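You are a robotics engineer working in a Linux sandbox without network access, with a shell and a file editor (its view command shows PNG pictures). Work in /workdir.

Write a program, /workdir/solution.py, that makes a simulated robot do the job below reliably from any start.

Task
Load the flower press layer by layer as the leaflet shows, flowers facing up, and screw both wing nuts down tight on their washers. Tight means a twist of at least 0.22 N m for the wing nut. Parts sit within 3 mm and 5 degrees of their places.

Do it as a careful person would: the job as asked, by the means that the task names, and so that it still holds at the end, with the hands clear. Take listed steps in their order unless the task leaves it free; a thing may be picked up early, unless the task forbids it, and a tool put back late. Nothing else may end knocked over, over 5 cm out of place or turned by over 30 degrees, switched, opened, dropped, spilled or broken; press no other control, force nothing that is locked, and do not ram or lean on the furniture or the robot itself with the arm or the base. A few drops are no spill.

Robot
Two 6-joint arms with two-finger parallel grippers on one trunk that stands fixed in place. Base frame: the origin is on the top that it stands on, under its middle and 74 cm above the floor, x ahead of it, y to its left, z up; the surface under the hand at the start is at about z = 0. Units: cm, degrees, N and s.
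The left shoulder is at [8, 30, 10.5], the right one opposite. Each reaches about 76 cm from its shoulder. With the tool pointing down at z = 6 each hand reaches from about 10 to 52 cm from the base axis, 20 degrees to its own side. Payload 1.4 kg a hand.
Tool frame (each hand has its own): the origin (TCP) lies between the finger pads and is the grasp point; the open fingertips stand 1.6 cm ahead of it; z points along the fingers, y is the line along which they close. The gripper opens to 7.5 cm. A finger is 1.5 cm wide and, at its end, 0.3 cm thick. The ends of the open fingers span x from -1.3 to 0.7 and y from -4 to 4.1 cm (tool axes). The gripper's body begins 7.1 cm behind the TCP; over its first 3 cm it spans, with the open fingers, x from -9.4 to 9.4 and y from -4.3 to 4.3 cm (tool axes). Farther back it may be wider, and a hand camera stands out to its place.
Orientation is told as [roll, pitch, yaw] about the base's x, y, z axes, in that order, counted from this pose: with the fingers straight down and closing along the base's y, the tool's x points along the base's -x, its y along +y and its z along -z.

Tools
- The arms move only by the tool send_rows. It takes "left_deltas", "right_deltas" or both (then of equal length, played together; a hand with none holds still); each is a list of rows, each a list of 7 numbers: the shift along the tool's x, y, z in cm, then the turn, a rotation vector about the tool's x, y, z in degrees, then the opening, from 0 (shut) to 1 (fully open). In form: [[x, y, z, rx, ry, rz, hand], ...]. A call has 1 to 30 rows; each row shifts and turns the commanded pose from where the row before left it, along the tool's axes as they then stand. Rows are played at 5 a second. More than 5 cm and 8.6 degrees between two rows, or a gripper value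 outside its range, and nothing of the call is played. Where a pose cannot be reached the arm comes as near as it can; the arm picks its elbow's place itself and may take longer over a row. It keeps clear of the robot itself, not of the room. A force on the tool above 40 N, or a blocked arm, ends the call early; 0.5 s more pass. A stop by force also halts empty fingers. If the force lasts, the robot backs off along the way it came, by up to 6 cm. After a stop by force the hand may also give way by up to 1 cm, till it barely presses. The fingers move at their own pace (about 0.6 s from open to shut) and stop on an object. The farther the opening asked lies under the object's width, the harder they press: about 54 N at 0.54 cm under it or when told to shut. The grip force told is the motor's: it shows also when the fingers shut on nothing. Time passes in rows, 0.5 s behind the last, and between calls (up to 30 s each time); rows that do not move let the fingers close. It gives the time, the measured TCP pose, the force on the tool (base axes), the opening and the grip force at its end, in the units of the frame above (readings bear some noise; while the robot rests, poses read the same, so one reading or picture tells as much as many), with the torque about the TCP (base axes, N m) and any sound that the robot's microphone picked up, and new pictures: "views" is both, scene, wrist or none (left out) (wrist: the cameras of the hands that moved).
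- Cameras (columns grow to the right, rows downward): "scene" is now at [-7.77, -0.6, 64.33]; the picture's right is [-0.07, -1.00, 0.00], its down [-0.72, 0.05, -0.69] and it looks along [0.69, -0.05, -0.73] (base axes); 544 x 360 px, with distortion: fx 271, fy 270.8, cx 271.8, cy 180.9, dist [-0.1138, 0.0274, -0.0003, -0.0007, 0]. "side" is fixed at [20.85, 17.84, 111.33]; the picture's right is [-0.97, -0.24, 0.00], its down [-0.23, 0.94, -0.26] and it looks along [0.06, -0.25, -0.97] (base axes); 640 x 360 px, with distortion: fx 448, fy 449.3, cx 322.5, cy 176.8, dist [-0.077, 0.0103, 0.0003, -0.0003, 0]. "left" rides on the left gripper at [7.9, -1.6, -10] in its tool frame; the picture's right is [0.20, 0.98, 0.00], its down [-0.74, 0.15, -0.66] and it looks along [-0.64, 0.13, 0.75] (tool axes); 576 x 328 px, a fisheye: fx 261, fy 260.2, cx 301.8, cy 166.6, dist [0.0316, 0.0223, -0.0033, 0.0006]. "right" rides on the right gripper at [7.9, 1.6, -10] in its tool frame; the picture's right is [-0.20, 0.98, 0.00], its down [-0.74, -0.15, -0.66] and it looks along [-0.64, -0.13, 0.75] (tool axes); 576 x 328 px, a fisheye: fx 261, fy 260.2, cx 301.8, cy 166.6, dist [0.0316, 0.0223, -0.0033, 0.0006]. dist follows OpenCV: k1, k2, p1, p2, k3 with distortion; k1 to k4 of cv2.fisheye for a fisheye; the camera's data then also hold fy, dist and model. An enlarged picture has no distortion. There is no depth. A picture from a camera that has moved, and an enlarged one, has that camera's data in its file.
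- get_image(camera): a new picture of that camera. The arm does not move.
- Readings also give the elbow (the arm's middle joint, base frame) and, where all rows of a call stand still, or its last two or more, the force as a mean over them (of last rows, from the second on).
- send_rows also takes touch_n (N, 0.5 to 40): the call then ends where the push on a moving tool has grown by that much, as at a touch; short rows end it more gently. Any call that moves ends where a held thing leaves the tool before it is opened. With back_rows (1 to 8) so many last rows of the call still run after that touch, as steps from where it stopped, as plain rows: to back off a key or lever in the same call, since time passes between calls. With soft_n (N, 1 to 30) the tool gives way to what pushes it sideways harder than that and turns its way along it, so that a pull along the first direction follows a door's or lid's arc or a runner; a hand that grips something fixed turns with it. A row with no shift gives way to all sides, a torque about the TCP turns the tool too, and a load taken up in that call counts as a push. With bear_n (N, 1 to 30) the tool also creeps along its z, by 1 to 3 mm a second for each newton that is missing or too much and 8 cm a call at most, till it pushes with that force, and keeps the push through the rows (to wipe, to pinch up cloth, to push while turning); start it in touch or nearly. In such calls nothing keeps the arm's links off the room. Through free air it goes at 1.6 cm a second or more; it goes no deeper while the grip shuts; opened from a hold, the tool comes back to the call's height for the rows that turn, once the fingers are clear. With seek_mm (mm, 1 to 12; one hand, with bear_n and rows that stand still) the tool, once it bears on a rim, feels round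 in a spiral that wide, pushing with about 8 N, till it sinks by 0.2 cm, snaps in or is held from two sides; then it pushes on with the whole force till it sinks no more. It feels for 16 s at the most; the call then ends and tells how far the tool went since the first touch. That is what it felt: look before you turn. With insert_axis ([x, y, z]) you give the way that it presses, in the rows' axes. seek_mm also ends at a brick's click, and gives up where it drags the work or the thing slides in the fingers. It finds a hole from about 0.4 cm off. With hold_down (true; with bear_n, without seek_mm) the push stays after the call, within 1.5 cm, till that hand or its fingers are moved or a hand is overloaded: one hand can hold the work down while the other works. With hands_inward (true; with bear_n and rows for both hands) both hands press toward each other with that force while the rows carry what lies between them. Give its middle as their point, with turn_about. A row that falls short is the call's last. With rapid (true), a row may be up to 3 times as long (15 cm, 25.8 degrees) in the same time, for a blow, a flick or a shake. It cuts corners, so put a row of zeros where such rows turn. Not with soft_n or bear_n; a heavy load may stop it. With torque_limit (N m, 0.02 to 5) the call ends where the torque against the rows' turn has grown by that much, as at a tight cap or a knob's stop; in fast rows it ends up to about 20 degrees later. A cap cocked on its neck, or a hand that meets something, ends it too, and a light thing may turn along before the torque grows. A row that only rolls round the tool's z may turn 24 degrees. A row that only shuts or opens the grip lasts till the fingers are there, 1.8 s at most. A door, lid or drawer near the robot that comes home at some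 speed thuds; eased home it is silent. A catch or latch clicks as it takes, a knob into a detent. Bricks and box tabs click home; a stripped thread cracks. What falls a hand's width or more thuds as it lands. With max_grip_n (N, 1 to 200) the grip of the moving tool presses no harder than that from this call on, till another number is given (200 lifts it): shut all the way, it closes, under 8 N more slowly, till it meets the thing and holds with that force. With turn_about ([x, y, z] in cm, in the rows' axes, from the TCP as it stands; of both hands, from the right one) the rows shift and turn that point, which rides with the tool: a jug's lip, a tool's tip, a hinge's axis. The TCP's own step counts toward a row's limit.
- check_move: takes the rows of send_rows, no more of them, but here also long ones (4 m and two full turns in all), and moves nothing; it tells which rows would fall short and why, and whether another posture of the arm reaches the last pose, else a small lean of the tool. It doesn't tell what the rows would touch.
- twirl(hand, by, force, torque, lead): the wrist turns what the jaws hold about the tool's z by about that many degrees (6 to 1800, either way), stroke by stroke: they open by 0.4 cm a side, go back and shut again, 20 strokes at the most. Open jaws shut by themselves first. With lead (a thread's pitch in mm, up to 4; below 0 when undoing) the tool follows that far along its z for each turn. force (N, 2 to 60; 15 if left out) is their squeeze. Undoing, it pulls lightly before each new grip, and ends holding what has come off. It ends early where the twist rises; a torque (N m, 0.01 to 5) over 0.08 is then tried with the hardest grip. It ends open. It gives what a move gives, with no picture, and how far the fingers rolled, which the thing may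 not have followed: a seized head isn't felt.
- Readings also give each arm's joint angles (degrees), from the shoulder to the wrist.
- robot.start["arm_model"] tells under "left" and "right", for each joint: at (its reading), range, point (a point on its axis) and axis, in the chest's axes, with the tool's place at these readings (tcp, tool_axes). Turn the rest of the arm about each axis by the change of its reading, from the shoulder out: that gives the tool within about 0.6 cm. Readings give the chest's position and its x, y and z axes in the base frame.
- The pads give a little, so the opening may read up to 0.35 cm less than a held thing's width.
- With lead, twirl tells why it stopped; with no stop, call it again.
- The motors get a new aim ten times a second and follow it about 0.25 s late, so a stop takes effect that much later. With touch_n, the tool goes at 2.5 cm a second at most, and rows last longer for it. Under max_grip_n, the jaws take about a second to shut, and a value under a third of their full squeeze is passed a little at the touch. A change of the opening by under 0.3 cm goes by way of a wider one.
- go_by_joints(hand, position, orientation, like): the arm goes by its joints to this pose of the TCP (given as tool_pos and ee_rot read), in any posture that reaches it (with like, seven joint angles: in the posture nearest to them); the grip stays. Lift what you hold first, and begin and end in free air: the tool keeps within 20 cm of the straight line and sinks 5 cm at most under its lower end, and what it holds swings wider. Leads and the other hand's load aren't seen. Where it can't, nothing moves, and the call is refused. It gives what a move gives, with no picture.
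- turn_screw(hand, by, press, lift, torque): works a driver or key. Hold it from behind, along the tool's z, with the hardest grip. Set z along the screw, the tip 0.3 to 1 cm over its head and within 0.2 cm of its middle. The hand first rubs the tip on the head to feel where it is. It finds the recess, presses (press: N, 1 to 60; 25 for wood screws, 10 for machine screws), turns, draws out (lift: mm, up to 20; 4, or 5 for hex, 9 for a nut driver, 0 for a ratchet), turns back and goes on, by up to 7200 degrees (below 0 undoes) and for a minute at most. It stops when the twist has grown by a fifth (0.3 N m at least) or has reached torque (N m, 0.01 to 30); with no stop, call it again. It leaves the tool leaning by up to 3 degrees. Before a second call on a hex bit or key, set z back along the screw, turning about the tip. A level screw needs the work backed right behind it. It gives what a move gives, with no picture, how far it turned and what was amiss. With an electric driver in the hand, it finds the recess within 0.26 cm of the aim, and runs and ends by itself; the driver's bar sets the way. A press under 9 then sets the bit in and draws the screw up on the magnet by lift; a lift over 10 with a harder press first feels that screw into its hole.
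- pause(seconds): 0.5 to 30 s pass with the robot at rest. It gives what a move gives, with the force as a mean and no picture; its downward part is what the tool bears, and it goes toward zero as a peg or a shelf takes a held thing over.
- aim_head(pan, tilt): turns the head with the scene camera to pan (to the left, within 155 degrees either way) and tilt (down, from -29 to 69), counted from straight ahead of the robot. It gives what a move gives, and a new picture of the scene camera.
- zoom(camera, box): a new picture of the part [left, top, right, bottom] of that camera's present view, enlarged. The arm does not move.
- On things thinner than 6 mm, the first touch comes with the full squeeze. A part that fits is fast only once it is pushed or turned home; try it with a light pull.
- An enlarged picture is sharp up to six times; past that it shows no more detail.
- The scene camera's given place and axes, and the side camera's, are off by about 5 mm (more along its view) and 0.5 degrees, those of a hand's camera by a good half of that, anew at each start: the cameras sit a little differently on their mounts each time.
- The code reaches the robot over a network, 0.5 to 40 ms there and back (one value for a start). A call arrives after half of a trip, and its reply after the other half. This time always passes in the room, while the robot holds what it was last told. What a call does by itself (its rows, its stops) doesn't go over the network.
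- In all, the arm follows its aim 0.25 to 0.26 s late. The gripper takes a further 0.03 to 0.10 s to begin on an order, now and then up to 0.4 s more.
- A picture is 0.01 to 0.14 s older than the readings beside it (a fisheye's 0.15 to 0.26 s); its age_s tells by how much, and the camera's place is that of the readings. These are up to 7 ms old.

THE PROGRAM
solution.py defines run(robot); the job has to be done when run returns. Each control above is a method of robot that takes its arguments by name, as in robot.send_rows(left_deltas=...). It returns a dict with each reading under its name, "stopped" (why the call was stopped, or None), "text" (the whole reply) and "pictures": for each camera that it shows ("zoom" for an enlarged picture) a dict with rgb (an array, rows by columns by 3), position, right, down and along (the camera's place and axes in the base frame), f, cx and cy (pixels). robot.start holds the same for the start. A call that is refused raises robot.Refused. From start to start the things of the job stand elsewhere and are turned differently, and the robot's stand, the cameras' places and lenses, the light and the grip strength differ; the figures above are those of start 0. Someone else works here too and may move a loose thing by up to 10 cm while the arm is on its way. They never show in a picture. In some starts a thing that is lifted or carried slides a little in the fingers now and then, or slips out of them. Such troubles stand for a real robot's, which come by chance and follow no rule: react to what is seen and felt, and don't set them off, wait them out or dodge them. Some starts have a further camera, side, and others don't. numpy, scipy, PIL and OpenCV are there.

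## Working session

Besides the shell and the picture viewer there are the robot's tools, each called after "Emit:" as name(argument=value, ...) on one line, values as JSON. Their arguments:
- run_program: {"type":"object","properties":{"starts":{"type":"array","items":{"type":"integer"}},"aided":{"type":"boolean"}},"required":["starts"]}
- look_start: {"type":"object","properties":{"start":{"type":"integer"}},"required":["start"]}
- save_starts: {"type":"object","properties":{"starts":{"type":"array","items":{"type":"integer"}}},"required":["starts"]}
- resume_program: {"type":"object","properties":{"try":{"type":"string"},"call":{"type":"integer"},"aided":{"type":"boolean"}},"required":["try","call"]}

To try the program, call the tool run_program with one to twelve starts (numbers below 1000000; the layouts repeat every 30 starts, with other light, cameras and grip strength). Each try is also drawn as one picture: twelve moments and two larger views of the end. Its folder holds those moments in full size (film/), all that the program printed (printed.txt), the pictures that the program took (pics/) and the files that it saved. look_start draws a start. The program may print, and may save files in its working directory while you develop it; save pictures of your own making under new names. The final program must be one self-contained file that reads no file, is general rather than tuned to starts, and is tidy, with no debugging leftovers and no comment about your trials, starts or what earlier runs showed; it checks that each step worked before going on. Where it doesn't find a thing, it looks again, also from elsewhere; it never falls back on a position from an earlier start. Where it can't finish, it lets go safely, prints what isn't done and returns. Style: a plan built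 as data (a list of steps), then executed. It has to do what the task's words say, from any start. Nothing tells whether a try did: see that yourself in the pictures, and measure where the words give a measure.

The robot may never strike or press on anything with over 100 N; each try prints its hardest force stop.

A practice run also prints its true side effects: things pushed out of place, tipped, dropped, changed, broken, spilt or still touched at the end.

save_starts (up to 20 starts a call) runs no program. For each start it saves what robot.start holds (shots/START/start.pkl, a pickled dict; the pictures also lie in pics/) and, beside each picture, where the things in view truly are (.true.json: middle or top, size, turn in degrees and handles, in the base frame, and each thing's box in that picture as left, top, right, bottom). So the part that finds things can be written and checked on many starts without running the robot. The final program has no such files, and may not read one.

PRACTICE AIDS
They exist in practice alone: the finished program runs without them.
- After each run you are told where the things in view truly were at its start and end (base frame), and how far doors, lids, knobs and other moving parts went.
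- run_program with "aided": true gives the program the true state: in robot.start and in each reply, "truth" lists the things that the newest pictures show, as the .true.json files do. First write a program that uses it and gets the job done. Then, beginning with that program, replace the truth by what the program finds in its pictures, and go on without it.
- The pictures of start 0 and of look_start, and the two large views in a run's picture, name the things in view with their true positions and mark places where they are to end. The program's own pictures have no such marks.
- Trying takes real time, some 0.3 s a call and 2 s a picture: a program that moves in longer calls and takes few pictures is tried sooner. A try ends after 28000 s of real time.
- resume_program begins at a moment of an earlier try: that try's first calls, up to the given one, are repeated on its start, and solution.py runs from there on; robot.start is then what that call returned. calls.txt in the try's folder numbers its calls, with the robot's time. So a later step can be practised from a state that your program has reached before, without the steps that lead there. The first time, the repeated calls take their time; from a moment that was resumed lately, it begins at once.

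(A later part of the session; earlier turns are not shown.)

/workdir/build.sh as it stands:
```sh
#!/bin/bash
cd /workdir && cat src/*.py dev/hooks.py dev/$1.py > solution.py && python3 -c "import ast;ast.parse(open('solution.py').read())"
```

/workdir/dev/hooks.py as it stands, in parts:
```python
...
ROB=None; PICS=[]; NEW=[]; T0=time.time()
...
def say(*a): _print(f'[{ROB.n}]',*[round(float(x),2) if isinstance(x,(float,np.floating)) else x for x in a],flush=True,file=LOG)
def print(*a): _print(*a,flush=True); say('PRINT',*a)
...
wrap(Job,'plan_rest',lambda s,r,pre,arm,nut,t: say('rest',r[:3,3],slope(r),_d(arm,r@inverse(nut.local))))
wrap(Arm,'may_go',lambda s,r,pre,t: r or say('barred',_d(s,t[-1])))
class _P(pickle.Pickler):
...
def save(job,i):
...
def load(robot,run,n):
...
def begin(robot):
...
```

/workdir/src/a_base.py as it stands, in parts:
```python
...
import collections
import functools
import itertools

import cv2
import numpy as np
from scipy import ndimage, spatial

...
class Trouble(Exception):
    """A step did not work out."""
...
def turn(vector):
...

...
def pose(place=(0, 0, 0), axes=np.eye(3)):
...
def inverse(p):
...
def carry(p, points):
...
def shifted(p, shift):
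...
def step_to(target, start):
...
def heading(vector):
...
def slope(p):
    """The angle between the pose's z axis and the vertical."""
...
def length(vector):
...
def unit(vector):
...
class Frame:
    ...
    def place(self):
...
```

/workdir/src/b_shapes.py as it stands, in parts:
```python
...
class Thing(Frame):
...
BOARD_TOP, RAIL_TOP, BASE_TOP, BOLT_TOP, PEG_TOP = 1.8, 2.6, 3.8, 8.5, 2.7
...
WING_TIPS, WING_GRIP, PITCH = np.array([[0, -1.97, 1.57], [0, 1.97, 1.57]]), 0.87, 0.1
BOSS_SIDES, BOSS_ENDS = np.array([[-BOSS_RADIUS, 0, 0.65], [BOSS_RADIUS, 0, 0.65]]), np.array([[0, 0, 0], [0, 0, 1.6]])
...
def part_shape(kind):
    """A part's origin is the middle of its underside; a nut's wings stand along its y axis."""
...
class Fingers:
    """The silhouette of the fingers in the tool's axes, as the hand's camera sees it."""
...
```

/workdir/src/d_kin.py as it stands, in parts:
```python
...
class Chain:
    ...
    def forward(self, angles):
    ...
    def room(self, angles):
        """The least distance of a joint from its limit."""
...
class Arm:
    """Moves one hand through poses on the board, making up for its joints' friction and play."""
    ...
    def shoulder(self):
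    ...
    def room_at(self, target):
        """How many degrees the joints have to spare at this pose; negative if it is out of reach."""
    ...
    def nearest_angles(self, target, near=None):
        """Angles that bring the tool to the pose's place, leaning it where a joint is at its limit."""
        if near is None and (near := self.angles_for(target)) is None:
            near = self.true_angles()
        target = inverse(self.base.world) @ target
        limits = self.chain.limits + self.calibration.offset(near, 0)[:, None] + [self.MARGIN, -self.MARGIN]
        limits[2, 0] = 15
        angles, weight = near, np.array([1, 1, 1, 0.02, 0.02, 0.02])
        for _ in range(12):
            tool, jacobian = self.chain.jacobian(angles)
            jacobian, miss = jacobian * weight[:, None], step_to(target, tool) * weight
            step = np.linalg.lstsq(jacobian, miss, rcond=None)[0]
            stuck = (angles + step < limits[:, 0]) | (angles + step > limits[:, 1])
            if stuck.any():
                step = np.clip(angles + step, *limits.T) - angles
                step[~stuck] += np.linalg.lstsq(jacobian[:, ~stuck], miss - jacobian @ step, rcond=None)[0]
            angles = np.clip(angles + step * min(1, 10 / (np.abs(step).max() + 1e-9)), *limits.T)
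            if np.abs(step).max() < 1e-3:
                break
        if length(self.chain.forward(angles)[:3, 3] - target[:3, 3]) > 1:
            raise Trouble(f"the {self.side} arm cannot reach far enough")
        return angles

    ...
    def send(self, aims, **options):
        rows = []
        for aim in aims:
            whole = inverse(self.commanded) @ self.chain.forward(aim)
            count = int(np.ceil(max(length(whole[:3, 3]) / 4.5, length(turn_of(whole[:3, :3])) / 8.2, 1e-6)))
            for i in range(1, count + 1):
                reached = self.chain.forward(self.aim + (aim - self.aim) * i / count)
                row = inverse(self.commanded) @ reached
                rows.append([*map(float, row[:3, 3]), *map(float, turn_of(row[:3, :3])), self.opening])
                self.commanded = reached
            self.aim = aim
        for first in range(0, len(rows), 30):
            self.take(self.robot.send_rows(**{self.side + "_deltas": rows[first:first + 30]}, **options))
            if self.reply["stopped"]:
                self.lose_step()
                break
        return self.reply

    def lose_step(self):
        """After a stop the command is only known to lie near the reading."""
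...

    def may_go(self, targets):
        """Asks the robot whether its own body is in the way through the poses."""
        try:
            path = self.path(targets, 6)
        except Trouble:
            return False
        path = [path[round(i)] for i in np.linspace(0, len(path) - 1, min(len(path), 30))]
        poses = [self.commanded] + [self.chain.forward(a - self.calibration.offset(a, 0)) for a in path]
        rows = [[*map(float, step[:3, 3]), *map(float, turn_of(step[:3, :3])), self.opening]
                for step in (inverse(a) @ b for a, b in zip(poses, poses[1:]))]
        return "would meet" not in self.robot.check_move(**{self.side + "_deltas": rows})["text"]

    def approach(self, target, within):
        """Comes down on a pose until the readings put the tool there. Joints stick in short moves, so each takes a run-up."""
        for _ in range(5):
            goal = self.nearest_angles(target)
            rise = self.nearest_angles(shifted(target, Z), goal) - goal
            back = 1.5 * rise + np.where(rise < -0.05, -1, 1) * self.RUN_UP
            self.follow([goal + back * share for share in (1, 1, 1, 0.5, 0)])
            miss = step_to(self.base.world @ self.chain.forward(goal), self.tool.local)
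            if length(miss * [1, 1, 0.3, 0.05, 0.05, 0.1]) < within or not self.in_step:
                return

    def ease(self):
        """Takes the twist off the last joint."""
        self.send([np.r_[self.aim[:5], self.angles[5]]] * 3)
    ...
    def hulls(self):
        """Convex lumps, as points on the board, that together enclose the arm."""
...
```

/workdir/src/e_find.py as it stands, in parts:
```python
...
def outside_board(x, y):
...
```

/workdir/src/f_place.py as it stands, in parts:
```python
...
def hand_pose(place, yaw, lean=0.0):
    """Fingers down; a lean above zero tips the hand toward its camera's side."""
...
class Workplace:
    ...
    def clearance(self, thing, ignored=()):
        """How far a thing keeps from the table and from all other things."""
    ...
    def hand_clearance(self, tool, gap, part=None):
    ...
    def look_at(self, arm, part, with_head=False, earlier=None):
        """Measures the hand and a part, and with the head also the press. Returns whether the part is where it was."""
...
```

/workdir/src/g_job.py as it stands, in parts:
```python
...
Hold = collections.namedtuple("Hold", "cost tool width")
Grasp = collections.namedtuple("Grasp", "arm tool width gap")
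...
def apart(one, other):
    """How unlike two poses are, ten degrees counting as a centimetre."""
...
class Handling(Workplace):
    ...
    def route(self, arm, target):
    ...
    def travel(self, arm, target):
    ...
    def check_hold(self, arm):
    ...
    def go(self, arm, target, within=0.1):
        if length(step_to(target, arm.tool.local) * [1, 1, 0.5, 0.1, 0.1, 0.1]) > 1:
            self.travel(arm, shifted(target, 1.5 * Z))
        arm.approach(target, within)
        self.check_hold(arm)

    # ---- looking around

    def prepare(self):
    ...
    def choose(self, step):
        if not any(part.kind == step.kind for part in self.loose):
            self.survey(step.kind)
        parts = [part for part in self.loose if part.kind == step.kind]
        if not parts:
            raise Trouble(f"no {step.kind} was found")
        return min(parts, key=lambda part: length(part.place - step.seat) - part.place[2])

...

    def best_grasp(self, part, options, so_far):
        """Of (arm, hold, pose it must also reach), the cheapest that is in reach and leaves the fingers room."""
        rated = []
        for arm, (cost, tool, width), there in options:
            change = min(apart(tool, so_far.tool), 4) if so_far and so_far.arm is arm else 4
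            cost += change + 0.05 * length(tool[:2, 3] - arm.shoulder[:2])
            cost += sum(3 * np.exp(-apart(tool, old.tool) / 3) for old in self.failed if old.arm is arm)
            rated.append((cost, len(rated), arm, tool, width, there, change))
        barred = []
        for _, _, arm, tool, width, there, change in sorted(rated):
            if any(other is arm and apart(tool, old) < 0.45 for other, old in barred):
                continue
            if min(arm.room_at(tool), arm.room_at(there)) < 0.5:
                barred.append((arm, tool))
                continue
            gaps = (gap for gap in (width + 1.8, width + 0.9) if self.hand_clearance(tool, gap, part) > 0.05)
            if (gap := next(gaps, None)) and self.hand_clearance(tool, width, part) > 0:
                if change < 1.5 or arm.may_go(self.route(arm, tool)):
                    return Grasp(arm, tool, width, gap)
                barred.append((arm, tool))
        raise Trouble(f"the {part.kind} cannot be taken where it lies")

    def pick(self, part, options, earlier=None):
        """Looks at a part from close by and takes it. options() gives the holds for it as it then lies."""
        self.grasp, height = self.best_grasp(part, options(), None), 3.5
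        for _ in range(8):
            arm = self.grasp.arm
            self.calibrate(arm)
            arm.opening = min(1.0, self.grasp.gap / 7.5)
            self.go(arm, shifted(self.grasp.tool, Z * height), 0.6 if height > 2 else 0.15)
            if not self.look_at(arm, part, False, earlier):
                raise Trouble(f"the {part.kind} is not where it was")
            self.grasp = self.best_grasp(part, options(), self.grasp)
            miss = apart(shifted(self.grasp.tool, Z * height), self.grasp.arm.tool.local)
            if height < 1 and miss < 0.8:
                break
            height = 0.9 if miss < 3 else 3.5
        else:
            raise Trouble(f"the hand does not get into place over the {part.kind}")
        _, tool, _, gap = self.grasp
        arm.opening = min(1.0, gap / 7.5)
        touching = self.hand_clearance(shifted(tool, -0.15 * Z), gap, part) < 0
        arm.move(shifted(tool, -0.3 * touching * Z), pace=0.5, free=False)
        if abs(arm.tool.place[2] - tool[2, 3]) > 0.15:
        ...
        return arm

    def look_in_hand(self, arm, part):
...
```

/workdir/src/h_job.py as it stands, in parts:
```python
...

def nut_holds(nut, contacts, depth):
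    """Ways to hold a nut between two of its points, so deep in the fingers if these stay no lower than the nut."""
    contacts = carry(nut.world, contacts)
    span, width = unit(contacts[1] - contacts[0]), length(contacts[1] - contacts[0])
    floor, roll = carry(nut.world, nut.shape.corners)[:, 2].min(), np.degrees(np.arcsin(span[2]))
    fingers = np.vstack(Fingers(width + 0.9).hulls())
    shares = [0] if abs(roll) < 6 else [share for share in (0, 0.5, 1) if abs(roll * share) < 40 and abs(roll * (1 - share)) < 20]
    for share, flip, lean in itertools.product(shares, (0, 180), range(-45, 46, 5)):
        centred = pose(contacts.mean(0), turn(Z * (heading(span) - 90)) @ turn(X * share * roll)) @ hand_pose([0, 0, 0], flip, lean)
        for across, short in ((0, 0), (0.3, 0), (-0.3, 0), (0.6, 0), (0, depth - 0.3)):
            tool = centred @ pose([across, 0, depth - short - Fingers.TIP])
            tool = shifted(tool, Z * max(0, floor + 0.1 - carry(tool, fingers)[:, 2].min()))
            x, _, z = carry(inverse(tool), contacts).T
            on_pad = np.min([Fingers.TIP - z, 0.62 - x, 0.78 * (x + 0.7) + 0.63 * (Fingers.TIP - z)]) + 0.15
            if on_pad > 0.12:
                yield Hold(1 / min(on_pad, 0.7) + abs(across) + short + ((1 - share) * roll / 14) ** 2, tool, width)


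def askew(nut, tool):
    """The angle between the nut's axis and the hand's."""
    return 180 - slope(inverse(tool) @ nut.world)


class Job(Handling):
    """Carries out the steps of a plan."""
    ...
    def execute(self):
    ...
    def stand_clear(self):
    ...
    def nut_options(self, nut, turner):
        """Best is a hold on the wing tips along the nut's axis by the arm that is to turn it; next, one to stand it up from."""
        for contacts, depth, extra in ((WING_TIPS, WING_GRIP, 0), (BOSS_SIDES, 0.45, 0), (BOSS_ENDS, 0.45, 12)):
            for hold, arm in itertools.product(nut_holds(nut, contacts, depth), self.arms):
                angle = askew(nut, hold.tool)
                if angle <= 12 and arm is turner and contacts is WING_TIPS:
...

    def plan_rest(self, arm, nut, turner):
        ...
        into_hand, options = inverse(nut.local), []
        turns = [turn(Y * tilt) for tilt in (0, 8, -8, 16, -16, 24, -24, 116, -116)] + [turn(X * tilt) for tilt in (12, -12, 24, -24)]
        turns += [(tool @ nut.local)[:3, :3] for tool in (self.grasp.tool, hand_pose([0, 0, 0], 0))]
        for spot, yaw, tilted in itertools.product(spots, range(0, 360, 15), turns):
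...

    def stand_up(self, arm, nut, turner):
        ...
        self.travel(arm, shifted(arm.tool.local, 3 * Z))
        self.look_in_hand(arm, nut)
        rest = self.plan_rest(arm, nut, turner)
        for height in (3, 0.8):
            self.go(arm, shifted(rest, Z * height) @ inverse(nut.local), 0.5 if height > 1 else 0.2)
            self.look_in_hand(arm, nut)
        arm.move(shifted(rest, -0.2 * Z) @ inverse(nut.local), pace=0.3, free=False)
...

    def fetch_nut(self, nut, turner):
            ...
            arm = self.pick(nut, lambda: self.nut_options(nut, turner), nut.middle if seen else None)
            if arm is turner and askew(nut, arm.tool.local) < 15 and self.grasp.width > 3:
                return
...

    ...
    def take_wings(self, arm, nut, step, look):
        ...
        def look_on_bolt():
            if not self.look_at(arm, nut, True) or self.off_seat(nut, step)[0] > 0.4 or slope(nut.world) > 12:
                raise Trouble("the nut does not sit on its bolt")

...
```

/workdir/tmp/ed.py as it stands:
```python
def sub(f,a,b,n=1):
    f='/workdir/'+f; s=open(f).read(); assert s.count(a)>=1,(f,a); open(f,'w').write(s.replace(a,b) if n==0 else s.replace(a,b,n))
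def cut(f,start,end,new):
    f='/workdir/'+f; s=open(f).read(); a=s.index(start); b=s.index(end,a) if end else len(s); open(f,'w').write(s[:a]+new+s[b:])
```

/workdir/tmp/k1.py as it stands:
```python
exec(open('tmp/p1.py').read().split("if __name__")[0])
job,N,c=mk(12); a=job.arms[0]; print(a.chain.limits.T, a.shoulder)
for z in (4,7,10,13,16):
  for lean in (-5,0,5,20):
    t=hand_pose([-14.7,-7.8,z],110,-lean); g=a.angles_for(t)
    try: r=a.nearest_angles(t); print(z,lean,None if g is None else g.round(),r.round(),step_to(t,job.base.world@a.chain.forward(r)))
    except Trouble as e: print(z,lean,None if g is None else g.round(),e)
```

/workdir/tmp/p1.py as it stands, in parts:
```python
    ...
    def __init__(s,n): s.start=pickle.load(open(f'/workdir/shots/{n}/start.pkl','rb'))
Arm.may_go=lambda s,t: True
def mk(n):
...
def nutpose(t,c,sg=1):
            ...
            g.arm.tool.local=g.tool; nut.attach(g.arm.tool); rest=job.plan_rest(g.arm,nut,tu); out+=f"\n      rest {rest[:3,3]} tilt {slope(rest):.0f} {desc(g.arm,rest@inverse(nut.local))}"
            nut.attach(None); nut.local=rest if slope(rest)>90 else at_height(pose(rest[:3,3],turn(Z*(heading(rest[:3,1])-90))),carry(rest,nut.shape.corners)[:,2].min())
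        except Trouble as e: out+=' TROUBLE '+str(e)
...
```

```bash
cd /workdir; cat > tmp/e.py <<'E'
from ed import *
sub('src/a_base.py','import functools\n','import functools\nimport heapq\n')
sub('src/a_base.py','ndimage, spatial','ndimage, optimize, spatial')
cut('src/d_kin.py','        angles, weight = near, np.array','        if length(self.chain.forward(angles)','''        angles = np.clip(near, *limits.T)
        weight = np.diag([1, 1, 1, 0.02, 0.02, 0.004]) @ np.kron(np.eye(2), target[:3, :3].T)
        for _ in range(15):
            tool, jacobian = self.chain.jacobian(angles)
            step = optimize.lsq_linear(weight @ jacobian, weight @ step_to(target, tool),
                                       np.clip(limits.T - angles, -10, 10), method="bvls").x
            angles = angles + step
            if np.abs(step).max() < 1e-3:
                break
''')
sub('src/d_kin.py','''            if self.reply["stopped"]:
                self.lose_step()''','''            if self.reply["stopped"] or "would meet" in self.reply["text"]:
                self.lose_step()''')
cut('src/d_kin.py','    def may_go','        poses = [self.commanded]','''    def may_go(self, targets, margin):
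        """Asks the robot whether its own body is in the way through the poses, or within some degrees of the last."""
        try:
            path = self.path(targets, 6)
        except Trouble:
            return False
        path = [path[round(i)] for i in np.linspace(0, len(path) - 1, min(len(path), 18))]
        path += list(path[-1] + margin * np.vstack([np.eye(6), -np.eye(6)]))
''')
sub('src/d_kin.py','''< within or not self.in_step:
                return
''','''< within or not self.in_step:
                return
        if length(miss[:2]) > 0.35:
            self.lose_step()
''')
sub('src/g_job.py','''        return min(parts, key=lambda part: length(part.place - step.seat) - part.place[2])''',
'''        rival = np.multiply(step.seat, [1, -1, 1])
        return min(parts, key=lambda part: 1.1 * length(part.place - step.seat) - length(part.place - rival) - 0.1 * part.place[2])''')
cut('src/g_job.py','    def best_grasp','    def pick','''    def best_grasp(self, part, options, so_far):
        """Of (arm, hold, pose it must also reach), the cheapest that is in reach and leaves the fingers room."""
        queue, barred = [], []
        for arm, (cost, tool, width), there in options:
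            change = min(apart(tool, so_far.tool), 4) if so_far and so_far.arm is arm else 4
            wrist_x = carry(inverse(self.base.local) @ tool, [0, 0, -16])[0]
            cost += change + 0.05 * length(tool[:2, 3] - arm.shoulder[:2]) + 0.8 * max(0, 15 - wrist_x)
            cost += sum(3 * np.exp(-apart(tool, old.tool) / 3) for old in self.failed if old.arm is arm)
            heapq.heappush(queue, (cost, len(queue), 0.3, arm, tool, width, there, change))
        while queue:
            cost, index, room, *option = heapq.heappop(queue)
            arm, tool, width, there, change = option
            if any(other is arm and apart(tool, old) < reach for other, old, reach in barred):
                continue
            if min(arm.room_at(tool), arm.room_at(there)) < 0.5:
                barred.append((arm, tool, 0.45))
                continue
            raised = shifted(tool, room * Z)
            gap = next((gap for gap in (width + 1.8, width + 0.9) if self.hand_clearance(raised, gap, part) > room + 0.02), None)
            if gap is None or self.hand_clearance(raised, width, part) < room:
                if room:
                    heapq.heappush(queue, (cost + 4, index, 0, *option))
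            elif change < 0.3 or arm.may_go(self.route(arm, tool), 3 if change < 1.5 else 6):
                return Grasp(arm, tool, width, gap)
            else:
                barred.append((arm, tool, 0.9))
        raise Trouble(f"the {part.kind} cannot be taken where it lies")

''')
sub('src/g_job.py','''        arm.approach(target, within)
        self.check_hold(arm)''','''        arm.approach(target, within)
        self.check_hold(arm)
        if not arm.in_step:
            self.travel(arm, shifted(target, 1.5 * Z))
            arm.approach(target, within)''')
sub('src/h_job.py','arm.may_go(self.route(arm, tool))','arm.may_go(self.route(arm, tool), 6)')
cut('src/h_job.py','def nut_holds','def askew','''def nut_holds(nut, contacts, depth):
    """Ways to hold a nut between two of its points, so deep in the fingers as the table and the board allow."""
    contacts = carry(nut.world, contacts)
    span, width = unit(contacts[1] - contacts[0]), length(contacts[1] - contacts[0])
    floor, roll = carry(nut.world, nut.shape.corners)[:, 2].min(), np.degrees(np.arcsin(span[2]))
    tips = np.vstack([Fingers(gap).hulls()[i] for gap in (width - 0.2, width + 1.1) for i in (0, 2)])
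    shares = [0] if abs(roll) < 6 else [share for share in (0, 0.5, 1) if abs(roll * share) < 40 and abs(roll * (1 - share)) < 20]
    for share, flip, lean in itertools.product(shares, (0, 180), range(-45, 46, 5)):
        centred = pose(contacts.mean(0), turn(Z * (heading(span) - 90)) @ turn(X * share * roll)) @ hand_pose([0, 0, 0], flip, lean)
        for across, short in ((0, 0), (0.3, 0), (-0.3, 0), (0.6, 0), (0, depth - 0.3)):
            tool = centred @ pose([across, 0, depth - short - Fingers.TIP])
            x, y, z = carry(tool, tips).T
            tool = shifted(tool, Z * max(0, (np.maximum(floor, BOARD_TOP * (outside_board(x, y) < 0)) + 0.1 - z).max()))
            x, _, z = carry(inverse(tool), contacts).T
            on_pad = np.min([Fingers.TIP - z, 0.62 - x, 0.78 * (x + 0.7) + 0.63 * (Fingers.TIP - z)]) + 0.15
            if on_pad > 0.12:
                yield Hold(1 / min(on_pad, 0.7) + abs(across) + short + ((1 - share) * roll / 14) ** 2, tool, width)


''')
sub('src/h_job.py','''        self.look_in_hand(arm, nut)
        rest = ''','''        self.look_at(arm, nut, True)
        rest = ''')
sub('src/h_job.py','''0.5 if height > 1 else 0.2)
            self.look_in_hand(arm, nut)''','''0.5 if height > 1 else 0.2)
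            self.look_at(arm, nut, True)''')
sub('dev/hooks.py',"lambda s,r,pre,t: r or say('barred'","lambda s,r,pre,t,m: r or say('barred'")
sub('tmp/p1.py','lambda s,t: True','lambda s,t,m: True')
E
cd tmp && python3 e.py && cd .. && python3 tmp/k1.py | tail -8; timeout 500 python3 tmp/p1.py 1 3 7 11 12 13 19 20 24 25 27 14 15 18 21 22 29
```

```text
13 -5 [ 67.  35.  57.  93.  90. 177.] [ 61.  34.  60.  86.  86. 116.] [ 0.   -0.    0.    9.03 -2.48 55.3 ]
13 0 [ 67.  29.  67.  84.  90. 177.] [ 62.  34.  59.  86.  88. 116.] [-0.   -0.    0.    2.   -0.11 56.36]
13 5 [ 67.  23.  76.  75.  90. 177.] [ 62.  30.  66.  79.  89. 116.] [-0.   -0.   -0.   -1.29  3.83 56.32]
13 20 [ 67.  10.  99.  51.  89. 177.] [ 61.  15.  91.  54.  86. 116.] [-0.   -0.   -0.   -6.24 17.2  53.  ]
16 -5 [ 67.  38.  45. 102.  90. 177.] [ 60.  31.  59.  86.  83. 116.] [ 0.   -0.    0.01 13.68 -0.58 54.49]
16 0 [ 67.  31.  58.  92.  90. 177.] [ 61.  31.  59.  86.  86. 116.] [-0.   -0.    0.    6.65  1.77 55.44]
16 5 [ 67.  24.  68.  83.  90. 177.] [ 62.  30.  59.  86.  88. 116.] [-0.   -0.    0.   -0.39  4.18 56.13]
16 20 [ 67.  10.  93.  58.  89. 177.] [ 61.  16.  84.  61.  86. 116.] [-0.   -0.   -0.   -6.24 17.2  53.  ]
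1 tilt 90 r: | r lean 0 j[  71.  -22.  147.   55.   90. -100.] askew 90 c 3.4 w 1.6
      rest [ -7.   -13.     2.55] tilt 90 r lean 0 j[ 39.   5. 120.  55.  90. -81.] | r lean 0 j[ 30.  15. 108.  58.  90.  -0.] askew 0 c 5.7 w 3.9 2.9
1 tilt 90 r: | r lean 0 j[ 43. -13. 141.  52.  90.  52.] askew 90 c 2.5 w 1.6
      rest [ -7.   -13.     2.55] tilt 90 r lean 0 j[ 39.   5. 120.  55.  90. -81.] | r lean 0 j[ 30.  15. 108.  58.  90.  -0.] askew 0 c 5.7 w 3.9 7.2
3 tilt 90 l: | l lean 0 j[ 83.  11. 118.  51.  90. -94.] askew 90 c 5.7 w 3.9
      rest [0.   3.   7.65] tilt 24 l lean 67 j[ 62.  31.  85.  63. 157.  96.] | l lean 0 j[38. 39. 58. 82. 90. 83.] askew 0 c 5.7 w 3.9 3.1
3 tilt 90 l: | l lean 20 j[  71.   14.  113.   59.   71. -107.] askew 70 c 5.7 w 3.9
      rest [-15.5    6.     2.11] tilt 24 l lean 47 j[ 87.  31. 107.  63. 133. -52.] | l lean 0 j[ 67.  15. 107.  58.  90. -68.] askew 0 c 5.7 w 3.9 2.9
7 tilt 116 r: | l lean 35 j[ 73.  45.  68.  63.  55. -83.] askew 81 c 5.7 w 3.9
      rest [-7.    0.    2.92] tilt 116 l lean 35 j[ 64.  42.  70.  81. 123. 112.] | r lean 45 j[ 49.  -7. 142.  -0.  93.   3.] askew 71 c 5.7 w 3.9
      rest [-15.5  -13.     2.11] tilt 24 r lean 47 j[ 89. -17. 160.  36. 137. -91.] | r lean 0 j[ 34.  -2. 126.  56.  90.  34.] askew 0 c 5.7 w 3.9 3.7
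7 tilt 116 r: | r lean 10 j[ 50.  -5. 137.  56.  85.  27.] askew 126 c 5.7 w 3.9
      rest [ -7.  -13.    3.2] tilt 126 r lean 0 j[ 30.  12. 113.  56.  90.  -0.] | r lean 45 j[ 30. -29. 156.   8.  90.  -0.] askew 81 c 5.7 w 3.9
      rest [ -7.   -13.     2.54] tilt 81 r lean 0 j[ 30.  12. 110.  57.  90.  -0.] | r lean 0 j[ 30.  15. 107.  58.  90.  -0.] askew 0 c 5.7 w 3.9 3.0
11 tilt 116 l: | r lean 35 j[  69.   38.   79.   75.   57. -112.] askew 81 c 5.7 w 3.9
      rest [-7.   13.    2.54] tilt 81 r lean 0 j[ 55.  46.  59.  75.  90. 100.] | l lean 0 j[40. 22. 98. 60. 90. -5.] askew 0 c 5.7 w 3.9 2.7
11 tilt 116 l: | l lean 5 j[  77.   -7.  136.   53.   85. -106.] askew 121 c 5.7 w 3.9
      rest [-7.   13.    3.05] tilt 121 l lean 0 j[ 29.   9. 116.  55.  90. 104.] | l lean 40 j[  9.  16. 124.  44.  50.  83.] askew 81 c 5.7 w 3.9
      rest [0.   3.   7.55] tilt 16 l lean 65 j[  25.   40.   72.   80.   26. -102.] | l lean 0 j[38. 36. 64. 80. 90. 98.] askew 0 c 5.7 w 3.9 1.6
12 tilt 116 l: | l lean 0 j[ 62.  -2. 132.  50.  90.  16.] askew 116 c 4.8 w 3.9
      rest [-7.   13.    2.92] tilt 116 l lean 0 j[ 40.  19. 103.  58.  90.  -5.] | l lean 45 j[ 36. -19. 151.   3.  84.  -6.] askew 71 c 5.7 w 3.9
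      rest [-15.5    6.     2.11] tilt 24 l lean 47 j[ 90.  13. 132.  35. 137. -91.] | l lean 0 j[ 53.  17. 104.  59.  90.  53.] askew 0 c 5.7 w 3.9 1.1
12 tilt 116 l: | r lean 30 j[ 72.  28.  96.  41.  64. -58.] askew 86 c 4.8 w 3.9
      rest [-7.   13.    2.55] tilt 86 r lean 0 j[ 55.  46.  59.  74.  90. 100.] | l lean 0 j[40. 22. 98. 60. 90. -5.] askew 0 c 5.7 w 3.9 1.6
13 tilt 116 r: | l lean 35 j[ 73.  34.  86.  49.  56. -71.] askew 81 c 5.7 w 3.9
      rest [-7.   -6.    2.92] tilt 116 l lean 35 j[ 67.  51.  53.  83. 124. 103.] | r lean 45 j[ 44. -17. 149.   3.  98.   8.] askew 71 c 5.7 w 3.9
      rest [-15.5  -13.     2.11] tilt 24 r lean 47 j[ 89. -17. 160.  36. 137. -91.] | r lean 0 j[ 34.  -2. 126.  56.  90.  34.] askew 0 c 5.7 w 3.9 3.1
13 tilt 116 r: | r lean 10 j[ 57.   1. 132.  56.  86.  24.] askew 126 c 5.7 w 3.9
      rest [ -7.  -13.    3.2] tilt 126 r lean 0 j[ 30.  12. 112.  56.  90.  -0.] | r lean 45 j[ 30. -29. 156.   8.  90.  -0.] askew 81 c 5.7 w 3.9
      rest [ -7.   -13.     2.54] tilt 81 r lean 0 j[ 30.  12. 110.  57.  90.  -0.] | r lean 0 j[ 30.  15. 107.  58.  90.  -0.] askew 0 c 5.7 w 3.9 2.7
19 tilt 61 r: | r lean 36 j[  7. -43. 162.  41.  60.  37.] askew 52 c 4.8 w 3.9
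      rest [ -7.  -13.    1.9] tilt 8 r lean 44 j[ 17. -37. 157.  17. 102.  13.] | r lean 0 j[  8.   6. 118.  56.  90.   8.] askew 0 c 5.7 w 3.9 6.9
19 tilt 61 r: | r lean 36 j[  7. -43. 162.  41.  60.  37.] askew 52 c 4.8 w 3.9
      rest [ -7.  -13.    1.9] tilt 8 r lean 44 j[ 17. -37. 157.  17. 102.  13.] | r lean 0 j[  8.   6. 118.  56.  90.   8.] askew 0 c 5.7 w 3.9 6.9
20 tilt 90 l: | r lean 0 j[ 80.  28.  94.  58.  90. -51.] askew 90 c 3.4 w 1.6
      rest [-7.   13.    2.55] tilt 90 r lean 0 j[  64.   45.   63.   73.   90. -112.] | l lean 0 j[ 45.  18. 103.  59.  90. -49.] askew 0 c 5.7 w 3.9 7.3
20 tilt 90 l: | l lean 0 j[ 79.  10. 120.  51.  90. -61.] askew 90 c 4.8 w 3.9
      rest [0.   3.   7.65] tilt 24 l lean 67 j[ 25.  26.  94.  42.  24. -64.] | l lean 5 j[ 46.  44.  50.  82.  87. -44.] askew 5 c 5.7 w 3.9 2.2
24 tilt 0 r: | r lean 0 j[ 74. -10. 139.  51.  90. -79.] askew 0 c 3.3 w 1.5
      rest [ -7.  -13.    1.8] tilt 0 r lean 0 j[ 21.   2. 124.  55.  90. 111.] | r lean 0 j[ 26.  12. 110.  57.  90.  26.] askew 0 c 5.7 w 3.9 0.6
25 tilt 0 r: | r lean 5 j[ 83.  12. 116.  48.  87. -40.] askew 5 c 2.4 w 1.5
      rest [ -7.  -13.    1.8] tilt 0 r lean 5 j[ 18. -11. 135.  58.  95. 108.] | r lean 0 j[ 21.  -1. 126.  56.  90.  21.] askew 0 c 5.7 w 3.9 3.8
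27 tilt 0 l: | l lean 0 j[ 76.   2. 128.  50.  90. -72.] askew 0 c 3.3 w 1.5
      rest [-7.  13.   1.8] tilt 0 l lean 0 j[ 45.  19. 103.  58.  90. -45.] | l lean 0 j[ 35.  19. 102.  59.  90.  35.] askew 0 c 5.7 w 3.9 0.8
22 tilt 0 l: | l lean 5 j[ 62.   1. 127.  48.  93.  38.] askew 5 c 4.8 w 3.9 0.5
```

```bash
cd /workdir; cat > tmp/p2.py <<'E'
exec(open('tmp/p1.py').read().split("if __name__")[0])
job,N,c=mk(19); t=[t for t in N if t['tilt']][0]
nut=Thing('nut',part_shape('nut'),nutpose(t,c,1)); nut.local=min([N for _,N in pickle.load(open('tmp/nuts.pkl','rb'))],key=lambda N:length(N[:3,3]-nut.place)); job.loose=[nut]
print(nut.local, nut.middle+c-t['centre'], carry(nut.local,WING_TIPS), carry(nut.local,BOSS_SIDES), carry(nut.local,BOSS_ENDS), job.clearance(nut,[nut]))
for name,(contacts,depth) in dict(w=(WING_TIPS,WING_GRIP),s=(BOSS_SIDES,.45),e=(BOSS_ENDS,.45)).items():
  H=sorted(nut_holds(nut,contacts,depth),key=lambda h:h.cost); print(name,len(H)); k=0
  for h in H:
    cl=[job.hand_clearance(shifted(h.tool,r*Z),g,nut) for r,g in((0,h.width+1.8),(0,h.width+.9),(0,h.width),(.3,h.width+.9))]
    if cl[1]>0.02 and cl[2]>0:
      rooms=[a.room_at(h.tool) for a in job.arms]
      if max(rooms)>0: print('  ',round(h.cost,1),'lean',round(180-slope(h.tool)),'askew',round(askew(nut,h.tool)),np.array(cl),np.array(rooms),'wx',carry(h.tool,[0,0,-16])[0]+c[0]); k+=1
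    if k>14: break
E
python3 tmp/p2.py
```

```text
[[  0.75   0.34   0.57 -20.84]
 [  0.17   0.74  -0.65  -3.84]
 [ -0.64   0.58   0.5    0.63]
 [  0.     0.     0.     1.  ]] [-0.03  0.06 -0.03] [[-20.61  -6.32   0.26]
 [-19.28  -3.41   2.56]] [[-21.03  -4.38   1.44]
 [-19.91  -4.14   0.47]] [[-20.84  -3.84   0.63]
 [-19.93  -4.88   1.43]] -0.019356227052817254
w 111
   5.0 lean 48 askew 87 [-0.09  0.17  0.13  0.25] [-99.     5.71] wx 5.539397289719496
   6.0 lean 36 askew 52 [-0.09  0.05  0.06  0.15] [-99.    10.98] wx 12.96970647124752
   6.1 lean 45 askew 82 [-0.09  0.17  0.13  0.26] [-99.     5.35] wx 6.466994798267052
   7.4 lean 43 askew 77 [-0.09  0.17  0.09  0.24] [-99.     5.44] wx 7.478962339889417
   7.8 lean 52 askew 92 [-0.09  0.17  0.13  0.25] [-99.     1.01] wx 4.703229391385477
s 193
e 186
   8.0 lean 33 askew 90 [-0.07  0.02  0.03  0.24] [-9.17 31.29] wx 7.987830052478017
   8.2 lean 38 askew 90 [-0.07  0.03  0.    0.2 ] [18.48 -4.81] wx 6.43485985569604
```

```bash
cd /workdir; cat > tmp/e.py <<'E'
from ed import *
sub('src/h_job.py','def nut_holds(nut, contacts, depth):','def nut_holds(nut, contacts, depth, lean_most):')
sub('src/h_job.py','range(-45, 46, 5)','range(-lean_most, lean_most + 1, 5)')
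sub('src/h_job.py','def askew(','''def outermost(nut):
    """Pairs of a nut's points that upright fingers would meet about opposite each other, however it lies."""
    corners = carry(nut.world, nut.shape.corners)
    for yaw in range(0, 180, 10):
        way = turn(Z * yaw)[0]
        ends = [(corners @ way).argmin(), (corners @ way).argmax()]
        if unit(corners[ends[1]] - corners[ends[0]]) @ way > 0.96:
            yield nut.shape.corners[ends]


def askew(''')
cut('src/h_job.py','        for contacts, depth, extra in','                angle = askew','''        ways = [(WING_TIPS, WING_GRIP, 45, 0), (BOSS_SIDES, 0.45, 45, 0), (BOSS_ENDS, 0.45, 45, 9)]
        ways += [(contacts, WING_GRIP, 5, 5) for contacts in outermost(nut)]
        for contacts, depth, lean_most, extra in ways:
            for hold, arm in itertools.product(nut_holds(nut, contacts, depth, lean_most), self.arms):
''')
cut('src/h_job.py','        turns = [turn(Y * tilt) for tilt in (0, 8','        turns += [(tool','''        turns = [turn(unit(np.cross(Z, nut.local[2, :3])) * tilt) for tilt in (0, 8, 16, 24)] + [turn(Y * 116), turn(Y * -116)]
''')
sub('tmp/p1.py','nut.local=rest if slope(rest)>90 else','nut.local=rest if slope(rest)>45 else')
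E
cd tmp && python3 e.py && cd .. && timeout 500 python3 tmp/p1.py 1 3 7 11 12 13 19 20 24 25 27 | sed -E 's/ +/ /g; s/\. / /g'
```

```text
1 tilt 90 r: | r lean 5 j[ 65 -16 143 50 86 -54.] askew 86 c 4.2 w 3.3
 rest [-7 -6 2.55] tilt 90 r lean 5 j[ 44 16 106 53 87 -30.] | r lean 35 j[ 42 -10 139 16 93 5.] askew 55 c 5.7 w 3.9
 rest [-15.5 -13 1.9] tilt 8 r lean 47 j[ 88 0 148 46 135 -70.] | r lean 0 j[ 34 -2 126 56 90 35.] askew 0 c 5.7 w 3.9 4.8
1 tilt 90 r: | l lean 5 j[ 82 52 53 72 86 -55.] askew 86 c 5.1 w 3.3
 rest [-15.5 -6 2.55] tilt 86 l lean 0 j[63 40 71 69 90 78.] | r lean 30 j[ 52 -21 145 26 89 -2.] askew 56 c 5.7 w 3.9
 rest [-15.5 -13 1.9] tilt 8 r lean 48 j[ 85 10 138 55 133 -58.] | r lean 0 j[ 52 -15 137 58 90 -113.] askew 0 c 5.7 w 3.9 7.7
3 tilt 90 l: | l lean 0 j[ 83 11 118 51 90 -94.] askew 90 c 5.7 w 3.9
 rest [0 3 7.64] tilt 24 l lean 66 j[ 55 4 130 -15 125 18.] | l lean 5 j[41 44 50 83 93 40.] askew 5 c 5.7 w 3.9 3.2
3 tilt 90 l: | l lean 20 j[ 71 14 113 59 71 -107.] askew 70 c 5.7 w 3.9
 rest [-15.5 6 2.1] tilt 24 l lean 46 j[ 88 23 118 51 135 -73.] | l lean 0 j[ 67 12 110 57 90 -84.] askew 0 c 5.7 w 3.9 2.5
7 tilt 116 r: | l lean 35 j[ 73 45 68 63 55 -83.] askew 81 c 5.7 w 3.9
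 rest [-7 0 2.92] tilt 116 l lean 35 j[ 64 42 70 81 123 112.] | r lean 45 j[ 49 -7 142 -0 93 3.] askew 71 c 5.7 w 3.9
 rest [-15.5 -13 2.11] tilt 24 r lean 47 j[ 89 -17 160 36 137 -91.] | r lean 0 j[ 34 -2 126 56 90 34.] askew 0 c 5.7 w 3.9 3.2
7 tilt 116 r: | r lean 10 j[ 50 -5 137 56 85 27.] askew 126 c 5.7 w 3.9
 rest [ -7 -13 3.2] tilt 126 r lean 0 j[ 30 12 113 56 90 -0.] | r lean 45 j[ 30 -29 156 8 90 -0.] askew 81 c 5.7 w 3.9
 rest [ -7 -13 2.54] tilt 81 r lean 0 j[ 30 12 110 57 90 -0.] | r lean 25 j[ 30 -12 137 30 90 -0.] askew 56 c 5.7 w 3.9
 rest [-15.5 -13 1.9] tilt 8 r lean 48 j[ 84 11 137 56 133 -56.] | r lean 0 j[ 53 -12 135 57 90 -97.] askew 0 c 5.7 w 3.9 3.0
11 tilt 116 l: | r lean 35 j[ 69 38 79 75 57 -112.] askew 81 c 5.7 w 3.9
 rest [-7 13 2.54] tilt 81 r lean 0 j[ 55 46 59 75 90 100.] | l lean 25 j[ 38 -4 130 29 87 -6.] askew 56 c 5.7 w 3.9
 rest [-15.5 6 1.9] tilt 8 l lean 48 j[ 90 14 132 34 138 -91.] | l lean 0 j[ 53 17 104 59 90 53.] askew 0 c 5.7 w 3.9 2.9
11 tilt 116 l: | l lean 5 j[ 77 -7 136 53 85 -106.] askew 121 c 5.7 w 3.9
 rest [-7 13 3.05] tilt 121 l lean 0 j[ 29 9 116 55 90 104.] | l lean 40 j[ 9 16 124 44 50 83.] askew 81 c 5.7 w 3.9
 rest [0 3 7.55] tilt 16 l lean 65 j[ 25 40 72 80 26 -102.] | l lean 0 j[38 36 64 80 90 98.] askew 0 c 5.7 w 3.9 1.2
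12 tilt 116 l: | l lean 0 j[ 62 -2 132 50 90 16.] askew 116 c 4.8 w 3.9
 rest [-7 13 2.92] tilt 116 l lean 0 j[ 40 19 103 58 90 -5.] | l lean 45 j[ 36 -19 151 3 84 -6.] askew 71 c 5.7 w 3.9
 rest [-15.5 6 2.11] tilt 24 l lean 47 j[ 90 13 132 35 137 -91.] | l lean 0 j[ 53 17 104 59 90 53.] askew 0 c 5.7 w 3.9 0.8
12 tilt 116 l: | r lean 30 j[ 72 28 96 41 64 -58.] askew 86 c 4.8 w 3.9
 rest [-7 13 2.55] tilt 86 r lean 0 j[ 55 46 59 74 90 100.] | l lean 20 j[ 39 1 125 35 88 -6.] askew 66 c 5.7 w 3.9
 rest [-7 13 2.11] tilt 24 l lean 42 j[ 12 15 125 42 48 86.] | l lean 0 j[ 32 9 114 57 90 107.] askew 0 c 5.7 w 3.9 2.6
13 tilt 116 r: | l lean 35 j[ 73 34 86 49 56 -71.] askew 81 c 5.7 w 3.9
 rest [-7 -6 2.92] tilt 116 l lean 35 j[ 67 51 53 83 124 103.] | r lean 45 j[ 44 -17 149 3 98 8.] askew 71 c 5.7 w 3.9
 rest [-15.5 -13 2.11] tilt 24 r lean 47 j[ 89 -17 160 36 137 -91.] | r lean 0 j[ 34 -2 126 56 90 34.] askew 0 c 5.7 w 3.9 2.7
13 tilt 116 r: | r lean 10 j[ 57 1 132 56 86 24.] askew 126 c 5.7 w 3.9
 rest [ -7 -13 3.2] tilt 126 r lean 0 j[ 30 12 112 56 90 -0.] | r lean 45 j[ 30 -29 156 8 90 -0.] askew 81 c 5.7 w 3.9
 rest [ -7 -13 2.54] tilt 81 r lean 0 j[ 30 12 110 57 90 -0.] | r lean 25 j[ 30 -12 137 30 90 -0.] askew 56 c 5.7 w 3.9
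 rest [-15.5 -13 1.9] tilt 8 r lean 48 j[ 84 11 137 56 133 -57.] | r lean 0 j[ 53 -12 135 57 90 -97.] askew 0 c 5.7 w 3.9 3.0
19 tilt 61 r: | l lean 0 j[ 83 54 50 75 90 -94.] askew 60 c 5.1 w 3.3
 rest [-7 13 2.45] tilt 60 l lean 0 j[ 45 22 99 59 90 108.] | l lean 52 j[ 77 23 117 25 140 -61.] askew 12 c 4.8 w 3.9
 rest [-7 0 1.8] tilt 0 l lean 12 j[ 60 52 46 76 101 59.] | r lean 0 j[ 31 15 106 58 90 31.] askew 0 c 5.7 w 3.9 18.7
19 tilt 61 r: | l lean 0 j[ 83 54 50 75 90 -94.] askew 60 c 5.1 w 3.3
 rest [-7 13 2.45] tilt 60 l lean 0 j[ 45 22 99 59 90 108.] | l lean 52 j[ 77 23 117 25 140 -61.] askew 12 c 4.8 w 3.9
 rest [-7 0 1.8] tilt 0 l lean 12 j[ 60 52 46 76 101 59.] | r lean 0 j[ 31 15 106 58 90 31.] askew 0 c 5.7 w 3.9 17.4
20 tilt 90 l: | l lean 5 j[ 76 3 126 52 85 -101.] askew 86 c 5.1 w 3.3
 rest [-7 13 2.55] tilt 86 l lean 0 j[ 45 19 103 58 90 -30.] | l lean 30 j[ 40 -8 135 23 92 4.] askew 56 c 5.7 w 3.9
 rest [-15.5 6 1.9] tilt 8 l lean 48 j[ 89 4 145 15 136 -110.] | l lean 0 j[ 53 17 104 59 90 53.] askew 0 c 5.7 w 3.9 7.2
20 tilt 90 l: | l lean 0 j[ 79 10 120 51 90 -61.] askew 90 c 4.8 w 3.9
 rest [0 3 7.64] tilt 24 l lean 66 j[ 26 41 70 81 25 -103.] | l lean 0 j[ 38 33 68 79 90 112.] askew 0 c 5.7 w 3.9 2.4
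24 tilt 0 r: | r lean 0 j[ 74 -10 139 51 90 -79.] askew 0 c 3.3 w 1.5
 rest [ -7 -13 1.8] tilt 0 r lean 0 j[ 21 2 124 55 90 111.] | r lean 0 j[ 26 12 110 57 90 26.] askew 0 c 5.7 w 3.9 0.8
25 tilt 0 r: | r lean 5 j[ 83 12 116 48 87 -40.] askew 5 c 2.4 w 1.5
 rest [ -7 -13 1.8] tilt 0 r lean 5 j[ 18 -11 135 58 95 108.] | r lean 0 j[ 21 -1 126 56 90 21.] askew 0 c 5.7 w 3.9 4.0
27 tilt 0 l: | l lean 0 j[ 76 2 128 50 90 -72.] askew 0 c 3.3 w 1.5
 rest [-7 13 1.8] tilt 0 l lean 0 j[ 45 19 103 58 90 -45.] | l lean 0 j[ 35 19 102 59 90 35.] askew 0 c 5.7 w 3.9 0.9
```

```bash
cd /workdir; cat > tmp/e.py <<'E'
from ed import *
sub('src/h_job.py','self.grasp.width > 3:','self.grasp.width > 3.7:')
sub('src/h_job.py','(contacts, WING_GRIP, 5, 5)','(contacts, WING_GRIP, 5, 7)')
E
cd tmp && python3 e.py && cd .. && cat > dev/full.py <<'E'
_att=Job.attempt
def _attempt(s,step):
    save(s,len(s.remaining)); say('STEP',step.action,step.kind,'clock',s.arms[0].reply.get('clock'),s.arms[1].reply.get('clock')); _att(s,step)
Job.attempt=_attempt
_mv=Arm.move
def _move(s,*a,**k):
    r=_mv(s,*a,**k)
    if k.get('free')==False: say('  mv',s.side[0],s.tool.place,round(heading(s.tool.local[:3,1])-90),'F',np.array(r[s.side+'_ft_force']),'T',r[s.side+'_torque'][2],'gap',s.gap)
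    return r
Arm.move=_move
RESUME=None
def run(robot):
    if RESUME:
        job,_=load(robot,*RESUME); job.prepare=lambda:None
    else: job=begin(robot)
    try:
        job.execute(); print('DONE',ROB.n,round(time.time()-T0))
    except (Trouble, robot.Refused) as trouble:
        print(f"Stopped: {trouble}. Not done:", len(job.remaining))
    except Exception: print(traceback.format_exc())
    finally:
        job.stand_clear()
E
./build.sh full
```

```text
(no output)
```

Emit:
run_program(starts=[2,15], aided=true)

```text
start 2: the program ran to its end; ended at 1311 s after 736 calls; force stops 0; side effects: none; picture: runs/023_start2/film.png
truly, at the start (base frame, cm): press card middle [30.7, 17.5, 2.8], turned -90.0 degrees; yellow flower sheet middle [38.9, -33.5, 2.8], turned -90.0 degrees; white blotter middle [38.9, 17.5, 2.8], turned -90.0 degrees; press card middle [22.5, -33.5, 2.8], turned -90.0 degrees; blue flower sheet middle [22.5, 17.5, 2.8], turned -90.0 degrees; white blotter middle [47.1, 17.5, 2.8], turned -90.0 degrees; press plate middle [30.7, -33.5, 3.2], turned -90.0 degrees; press washer middle [26.5, -5.0, 2.9], turned -90.0 degrees; press washer middle [26.5, -11.0, 2.9], turned -90.0 degrees; wing nut middle [19.0, -1.4, 2.9], turned 16.0 degrees; wing nut middle [28.6, -17.1, 2.9], turned -171.0 degrees; press base middle [37.5, -8.0, 5.1], turned -90.0 degrees; flower press leaflet middle [63.0, 22.0, 13.3], turned -90.0 degrees; yellow painting shirt middle [62.1, -23.9, 3.8], its own corners (two of the hem, then the upper outer ends) [[64.4, -20.9, 0.5], [63.4, -26.7, 0.5], [65.3, -33.4, 0.5], [57.8, -18.9, 0.5]], the middle of its top edge [61.7, -27.4, 6.4], 18% lying open; drawing board middle [34.5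, -8.0, 1.5], turned -90.0 degrees; washing basket middle [62.7, -25.0, 3.0], turned -90.0 degrees
truly, at the end (base frame, cm): press card middle [37.6, -8.0, 4.0], turned -90.0 degrees; yellow flower sheet middle [37.6, -7.8, 4.4], turned -90.0 degrees; white blotter middle [37.6, -8.0, 4.8], turned -90.0 degrees; press card middle [23.1, -34.1, 2.8], turned -89.0 degrees; blue flower sheet middle [22.5, 17.5, 2.8], turned -90.0 degrees; white blotter middle [47.1, 17.5, 2.8], turned -90.0 degrees; press plate middle [30.7, -33.5, 3.2], turned -90.0 degrees; press washer middle [26.5, -5.0, 2.9], turned -90.0 degrees; press washer middle [26.5, -11.0, 2.9], turned -90.0 degrees; wing nut middle [19.0, -1.4, 2.9], turned 16.0 degrees; wing nut middle [28.6, -17.1, 2.9], turned -171.0 degrees; flower press leaflet middle [63.0, 22.0, 13.3], turned -90.0 degrees; washing basket middle [62.7, -54.0, 3.0], turned -90.0 degrees; blue painting shirt middle [63.3, -55.1, 3.8], its own corners (two of the hem, then the upper outer ends) [[61.0, -58.1, 0.5], [62.0, -52.3, 0.5], [60.1, -45.6, 0.5], [67.6, -60.1, 0.5]], the middle of its top edge [63.7, -51.6, 6.4], 17% lying open; yellow painting shirt middle [62.1, -23.9, 3.8], its own corners (two of the hem, then the upper outer ends) [[64.4, -20.9, 0.5], [63.4, -26.7, 0.5], [65.3, -33.4, 0.5], [57.8, -18.9, 0.5]], the middle of its top edge [61.7, -27.4, 6.4], 18% lying open; washing basket middle [62.7, -25.0, 3.0], turned -90.0 degrees
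lay card: the card does not go over the bolt
lay card: the card cannot be made out in the hand
lay card: the card does not go over the bolt
lay card: the card does not go over the bolt
lay card: the card does not go over the bolt
lay card: the card does not go over the bolt
lay card: the card cannot be made out in the hand
Stopped: gave up after 7 tries. Not done: 10

start 15: the program ran to its end; ended at 1164 s after 698 calls; force stops 0; side effects: none; picture: runs/023_start15/film.png
truly, at the start (base frame, cm): press card middle [30.7, 32.5, 2.8], turned -90.0 degrees; yellow flower sheet middle [38.9, -18.5, 2.8], turned -90.0 degrees; white blotter middle [38.9, 32.5, 2.8], turned -90.0 degrees; press card middle [22.5, -18.5, 2.8], turned -90.0 degrees; blue flower sheet middle [22.5, 32.5, 2.8], turned -90.0 degrees; white blotter middle [47.1, 32.5, 2.8], turned -90.0 degrees; press plate middle [30.7, -18.5, 3.2], turned -90.0 degrees; press washer middle [26.5, 10.0, 2.9], turned -90.0 degrees; press washer middle [26.5, 4.0, 2.9], turned -90.0 degrees; wing nut middle [15.1, 16.1, 1.1], turned 123.0 degrees; wing nut middle [13.3, 2.5, 1.1], turned -146.0 degrees; flower press leaflet middle [62.8, 36.6, 13.3], turned -90.0 degrees; press base middle [37.5, 7.0, 5.1], turned -90.0 degrees; drawing board middle [34.5, 7.0, 1.5], turned -90.0 degrees; washing basket middle [62.7, -39.0, 3.0], turned -90.0 degrees; blue painting shirt middle [63.3, -40.1, 3.8], its own corners (two of the hem, then the upper outer ends) [[61.0, -43.1, 0.5], [62.0, -37.3, 0.5], [60.1, -30.6, 0.5], [67.6, -45.1, 0.5]], the middle of its top edge [63.7, -36.6, 6.4], 17% lying open
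truly, at the end (base frame, cm): press card middle [37.4, 7.0, 4.0], turned -90.0 degrees; yellow flower sheet middle [37.6, 7.1, 4.4], turned -89.0 degrees; white blotter middle [37.5, 7.1, 4.8], turned -89.0 degrees; press card middle [37.5, 7.1, 5.2], turned -89.0 degrees; blue flower sheet middle [37.5, 7.1, 5.6], turned -90.0 degrees; white blotter middle [37.6, 7.1, 5.9], turned -90.0 degrees; press plate middle [37.5, 7.1, 6.7], turned -90.0 degrees; press washer middle [37.5, 14.3, 7.5], turned -87.0 degrees; press washer middle [37.5, -0.3, 7.5], turned -87.0 degrees; wing nut middle [30.9, 7.2, 2.9], turned 91.0 degrees; wing nut middle [13.3, 2.5, 1.1], turned -146.0 degrees; flower press leaflet middle [62.8, 36.6, 13.3], turned -90.0 degrees; washing basket middle [62.7, -39.0, 3.0], turned -90.0 degrees; blue painting shirt middle [63.3, -40.1, 3.8], its own corners (two of the hem, then the upper outer ends) [[61.0, -43.1, 0.5], [62.0, -37.3, 0.5], [60.1, -30.6, 0.5], [67.6, -45.1, 0.5]], the middle of its top edge [63.7, -36.6, 6.4], 17% lying open; yellow painting shirt middle [62.1, -8.9, 3.8], its own corners (two of the hem, then the upper outer ends) [[64.4, -5.9, 0.5], [63.4, -11.7, 0.5], [65.3, -18.4, 0.5], [57.8, -3.9, 0.5]], the middle of its top edge [61.7, -12.4, 6.4], 18% lying open; washing basket middle [62.7, -10.0, 3.0], turned -90.0 degrees
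lay blue sheet: the blue sheet does not lie in its place
lay washer: the washer cannot be taken where it lies
screw_on nut: the nut does not go over the bolt
screw_on nut: the nut cannot be taken where it lies
screw_on nut: the nut cannot be taken where it lies
screw_on nut: the nut cannot be taken where it lies
screw_on nut: the nut cannot be taken where it lies
screw_on nut: the nut cannot be taken where it lies
screw_on nut: the nut does not go over the bolt
Stopped: gave up after 7 tries. Not done: 4
```

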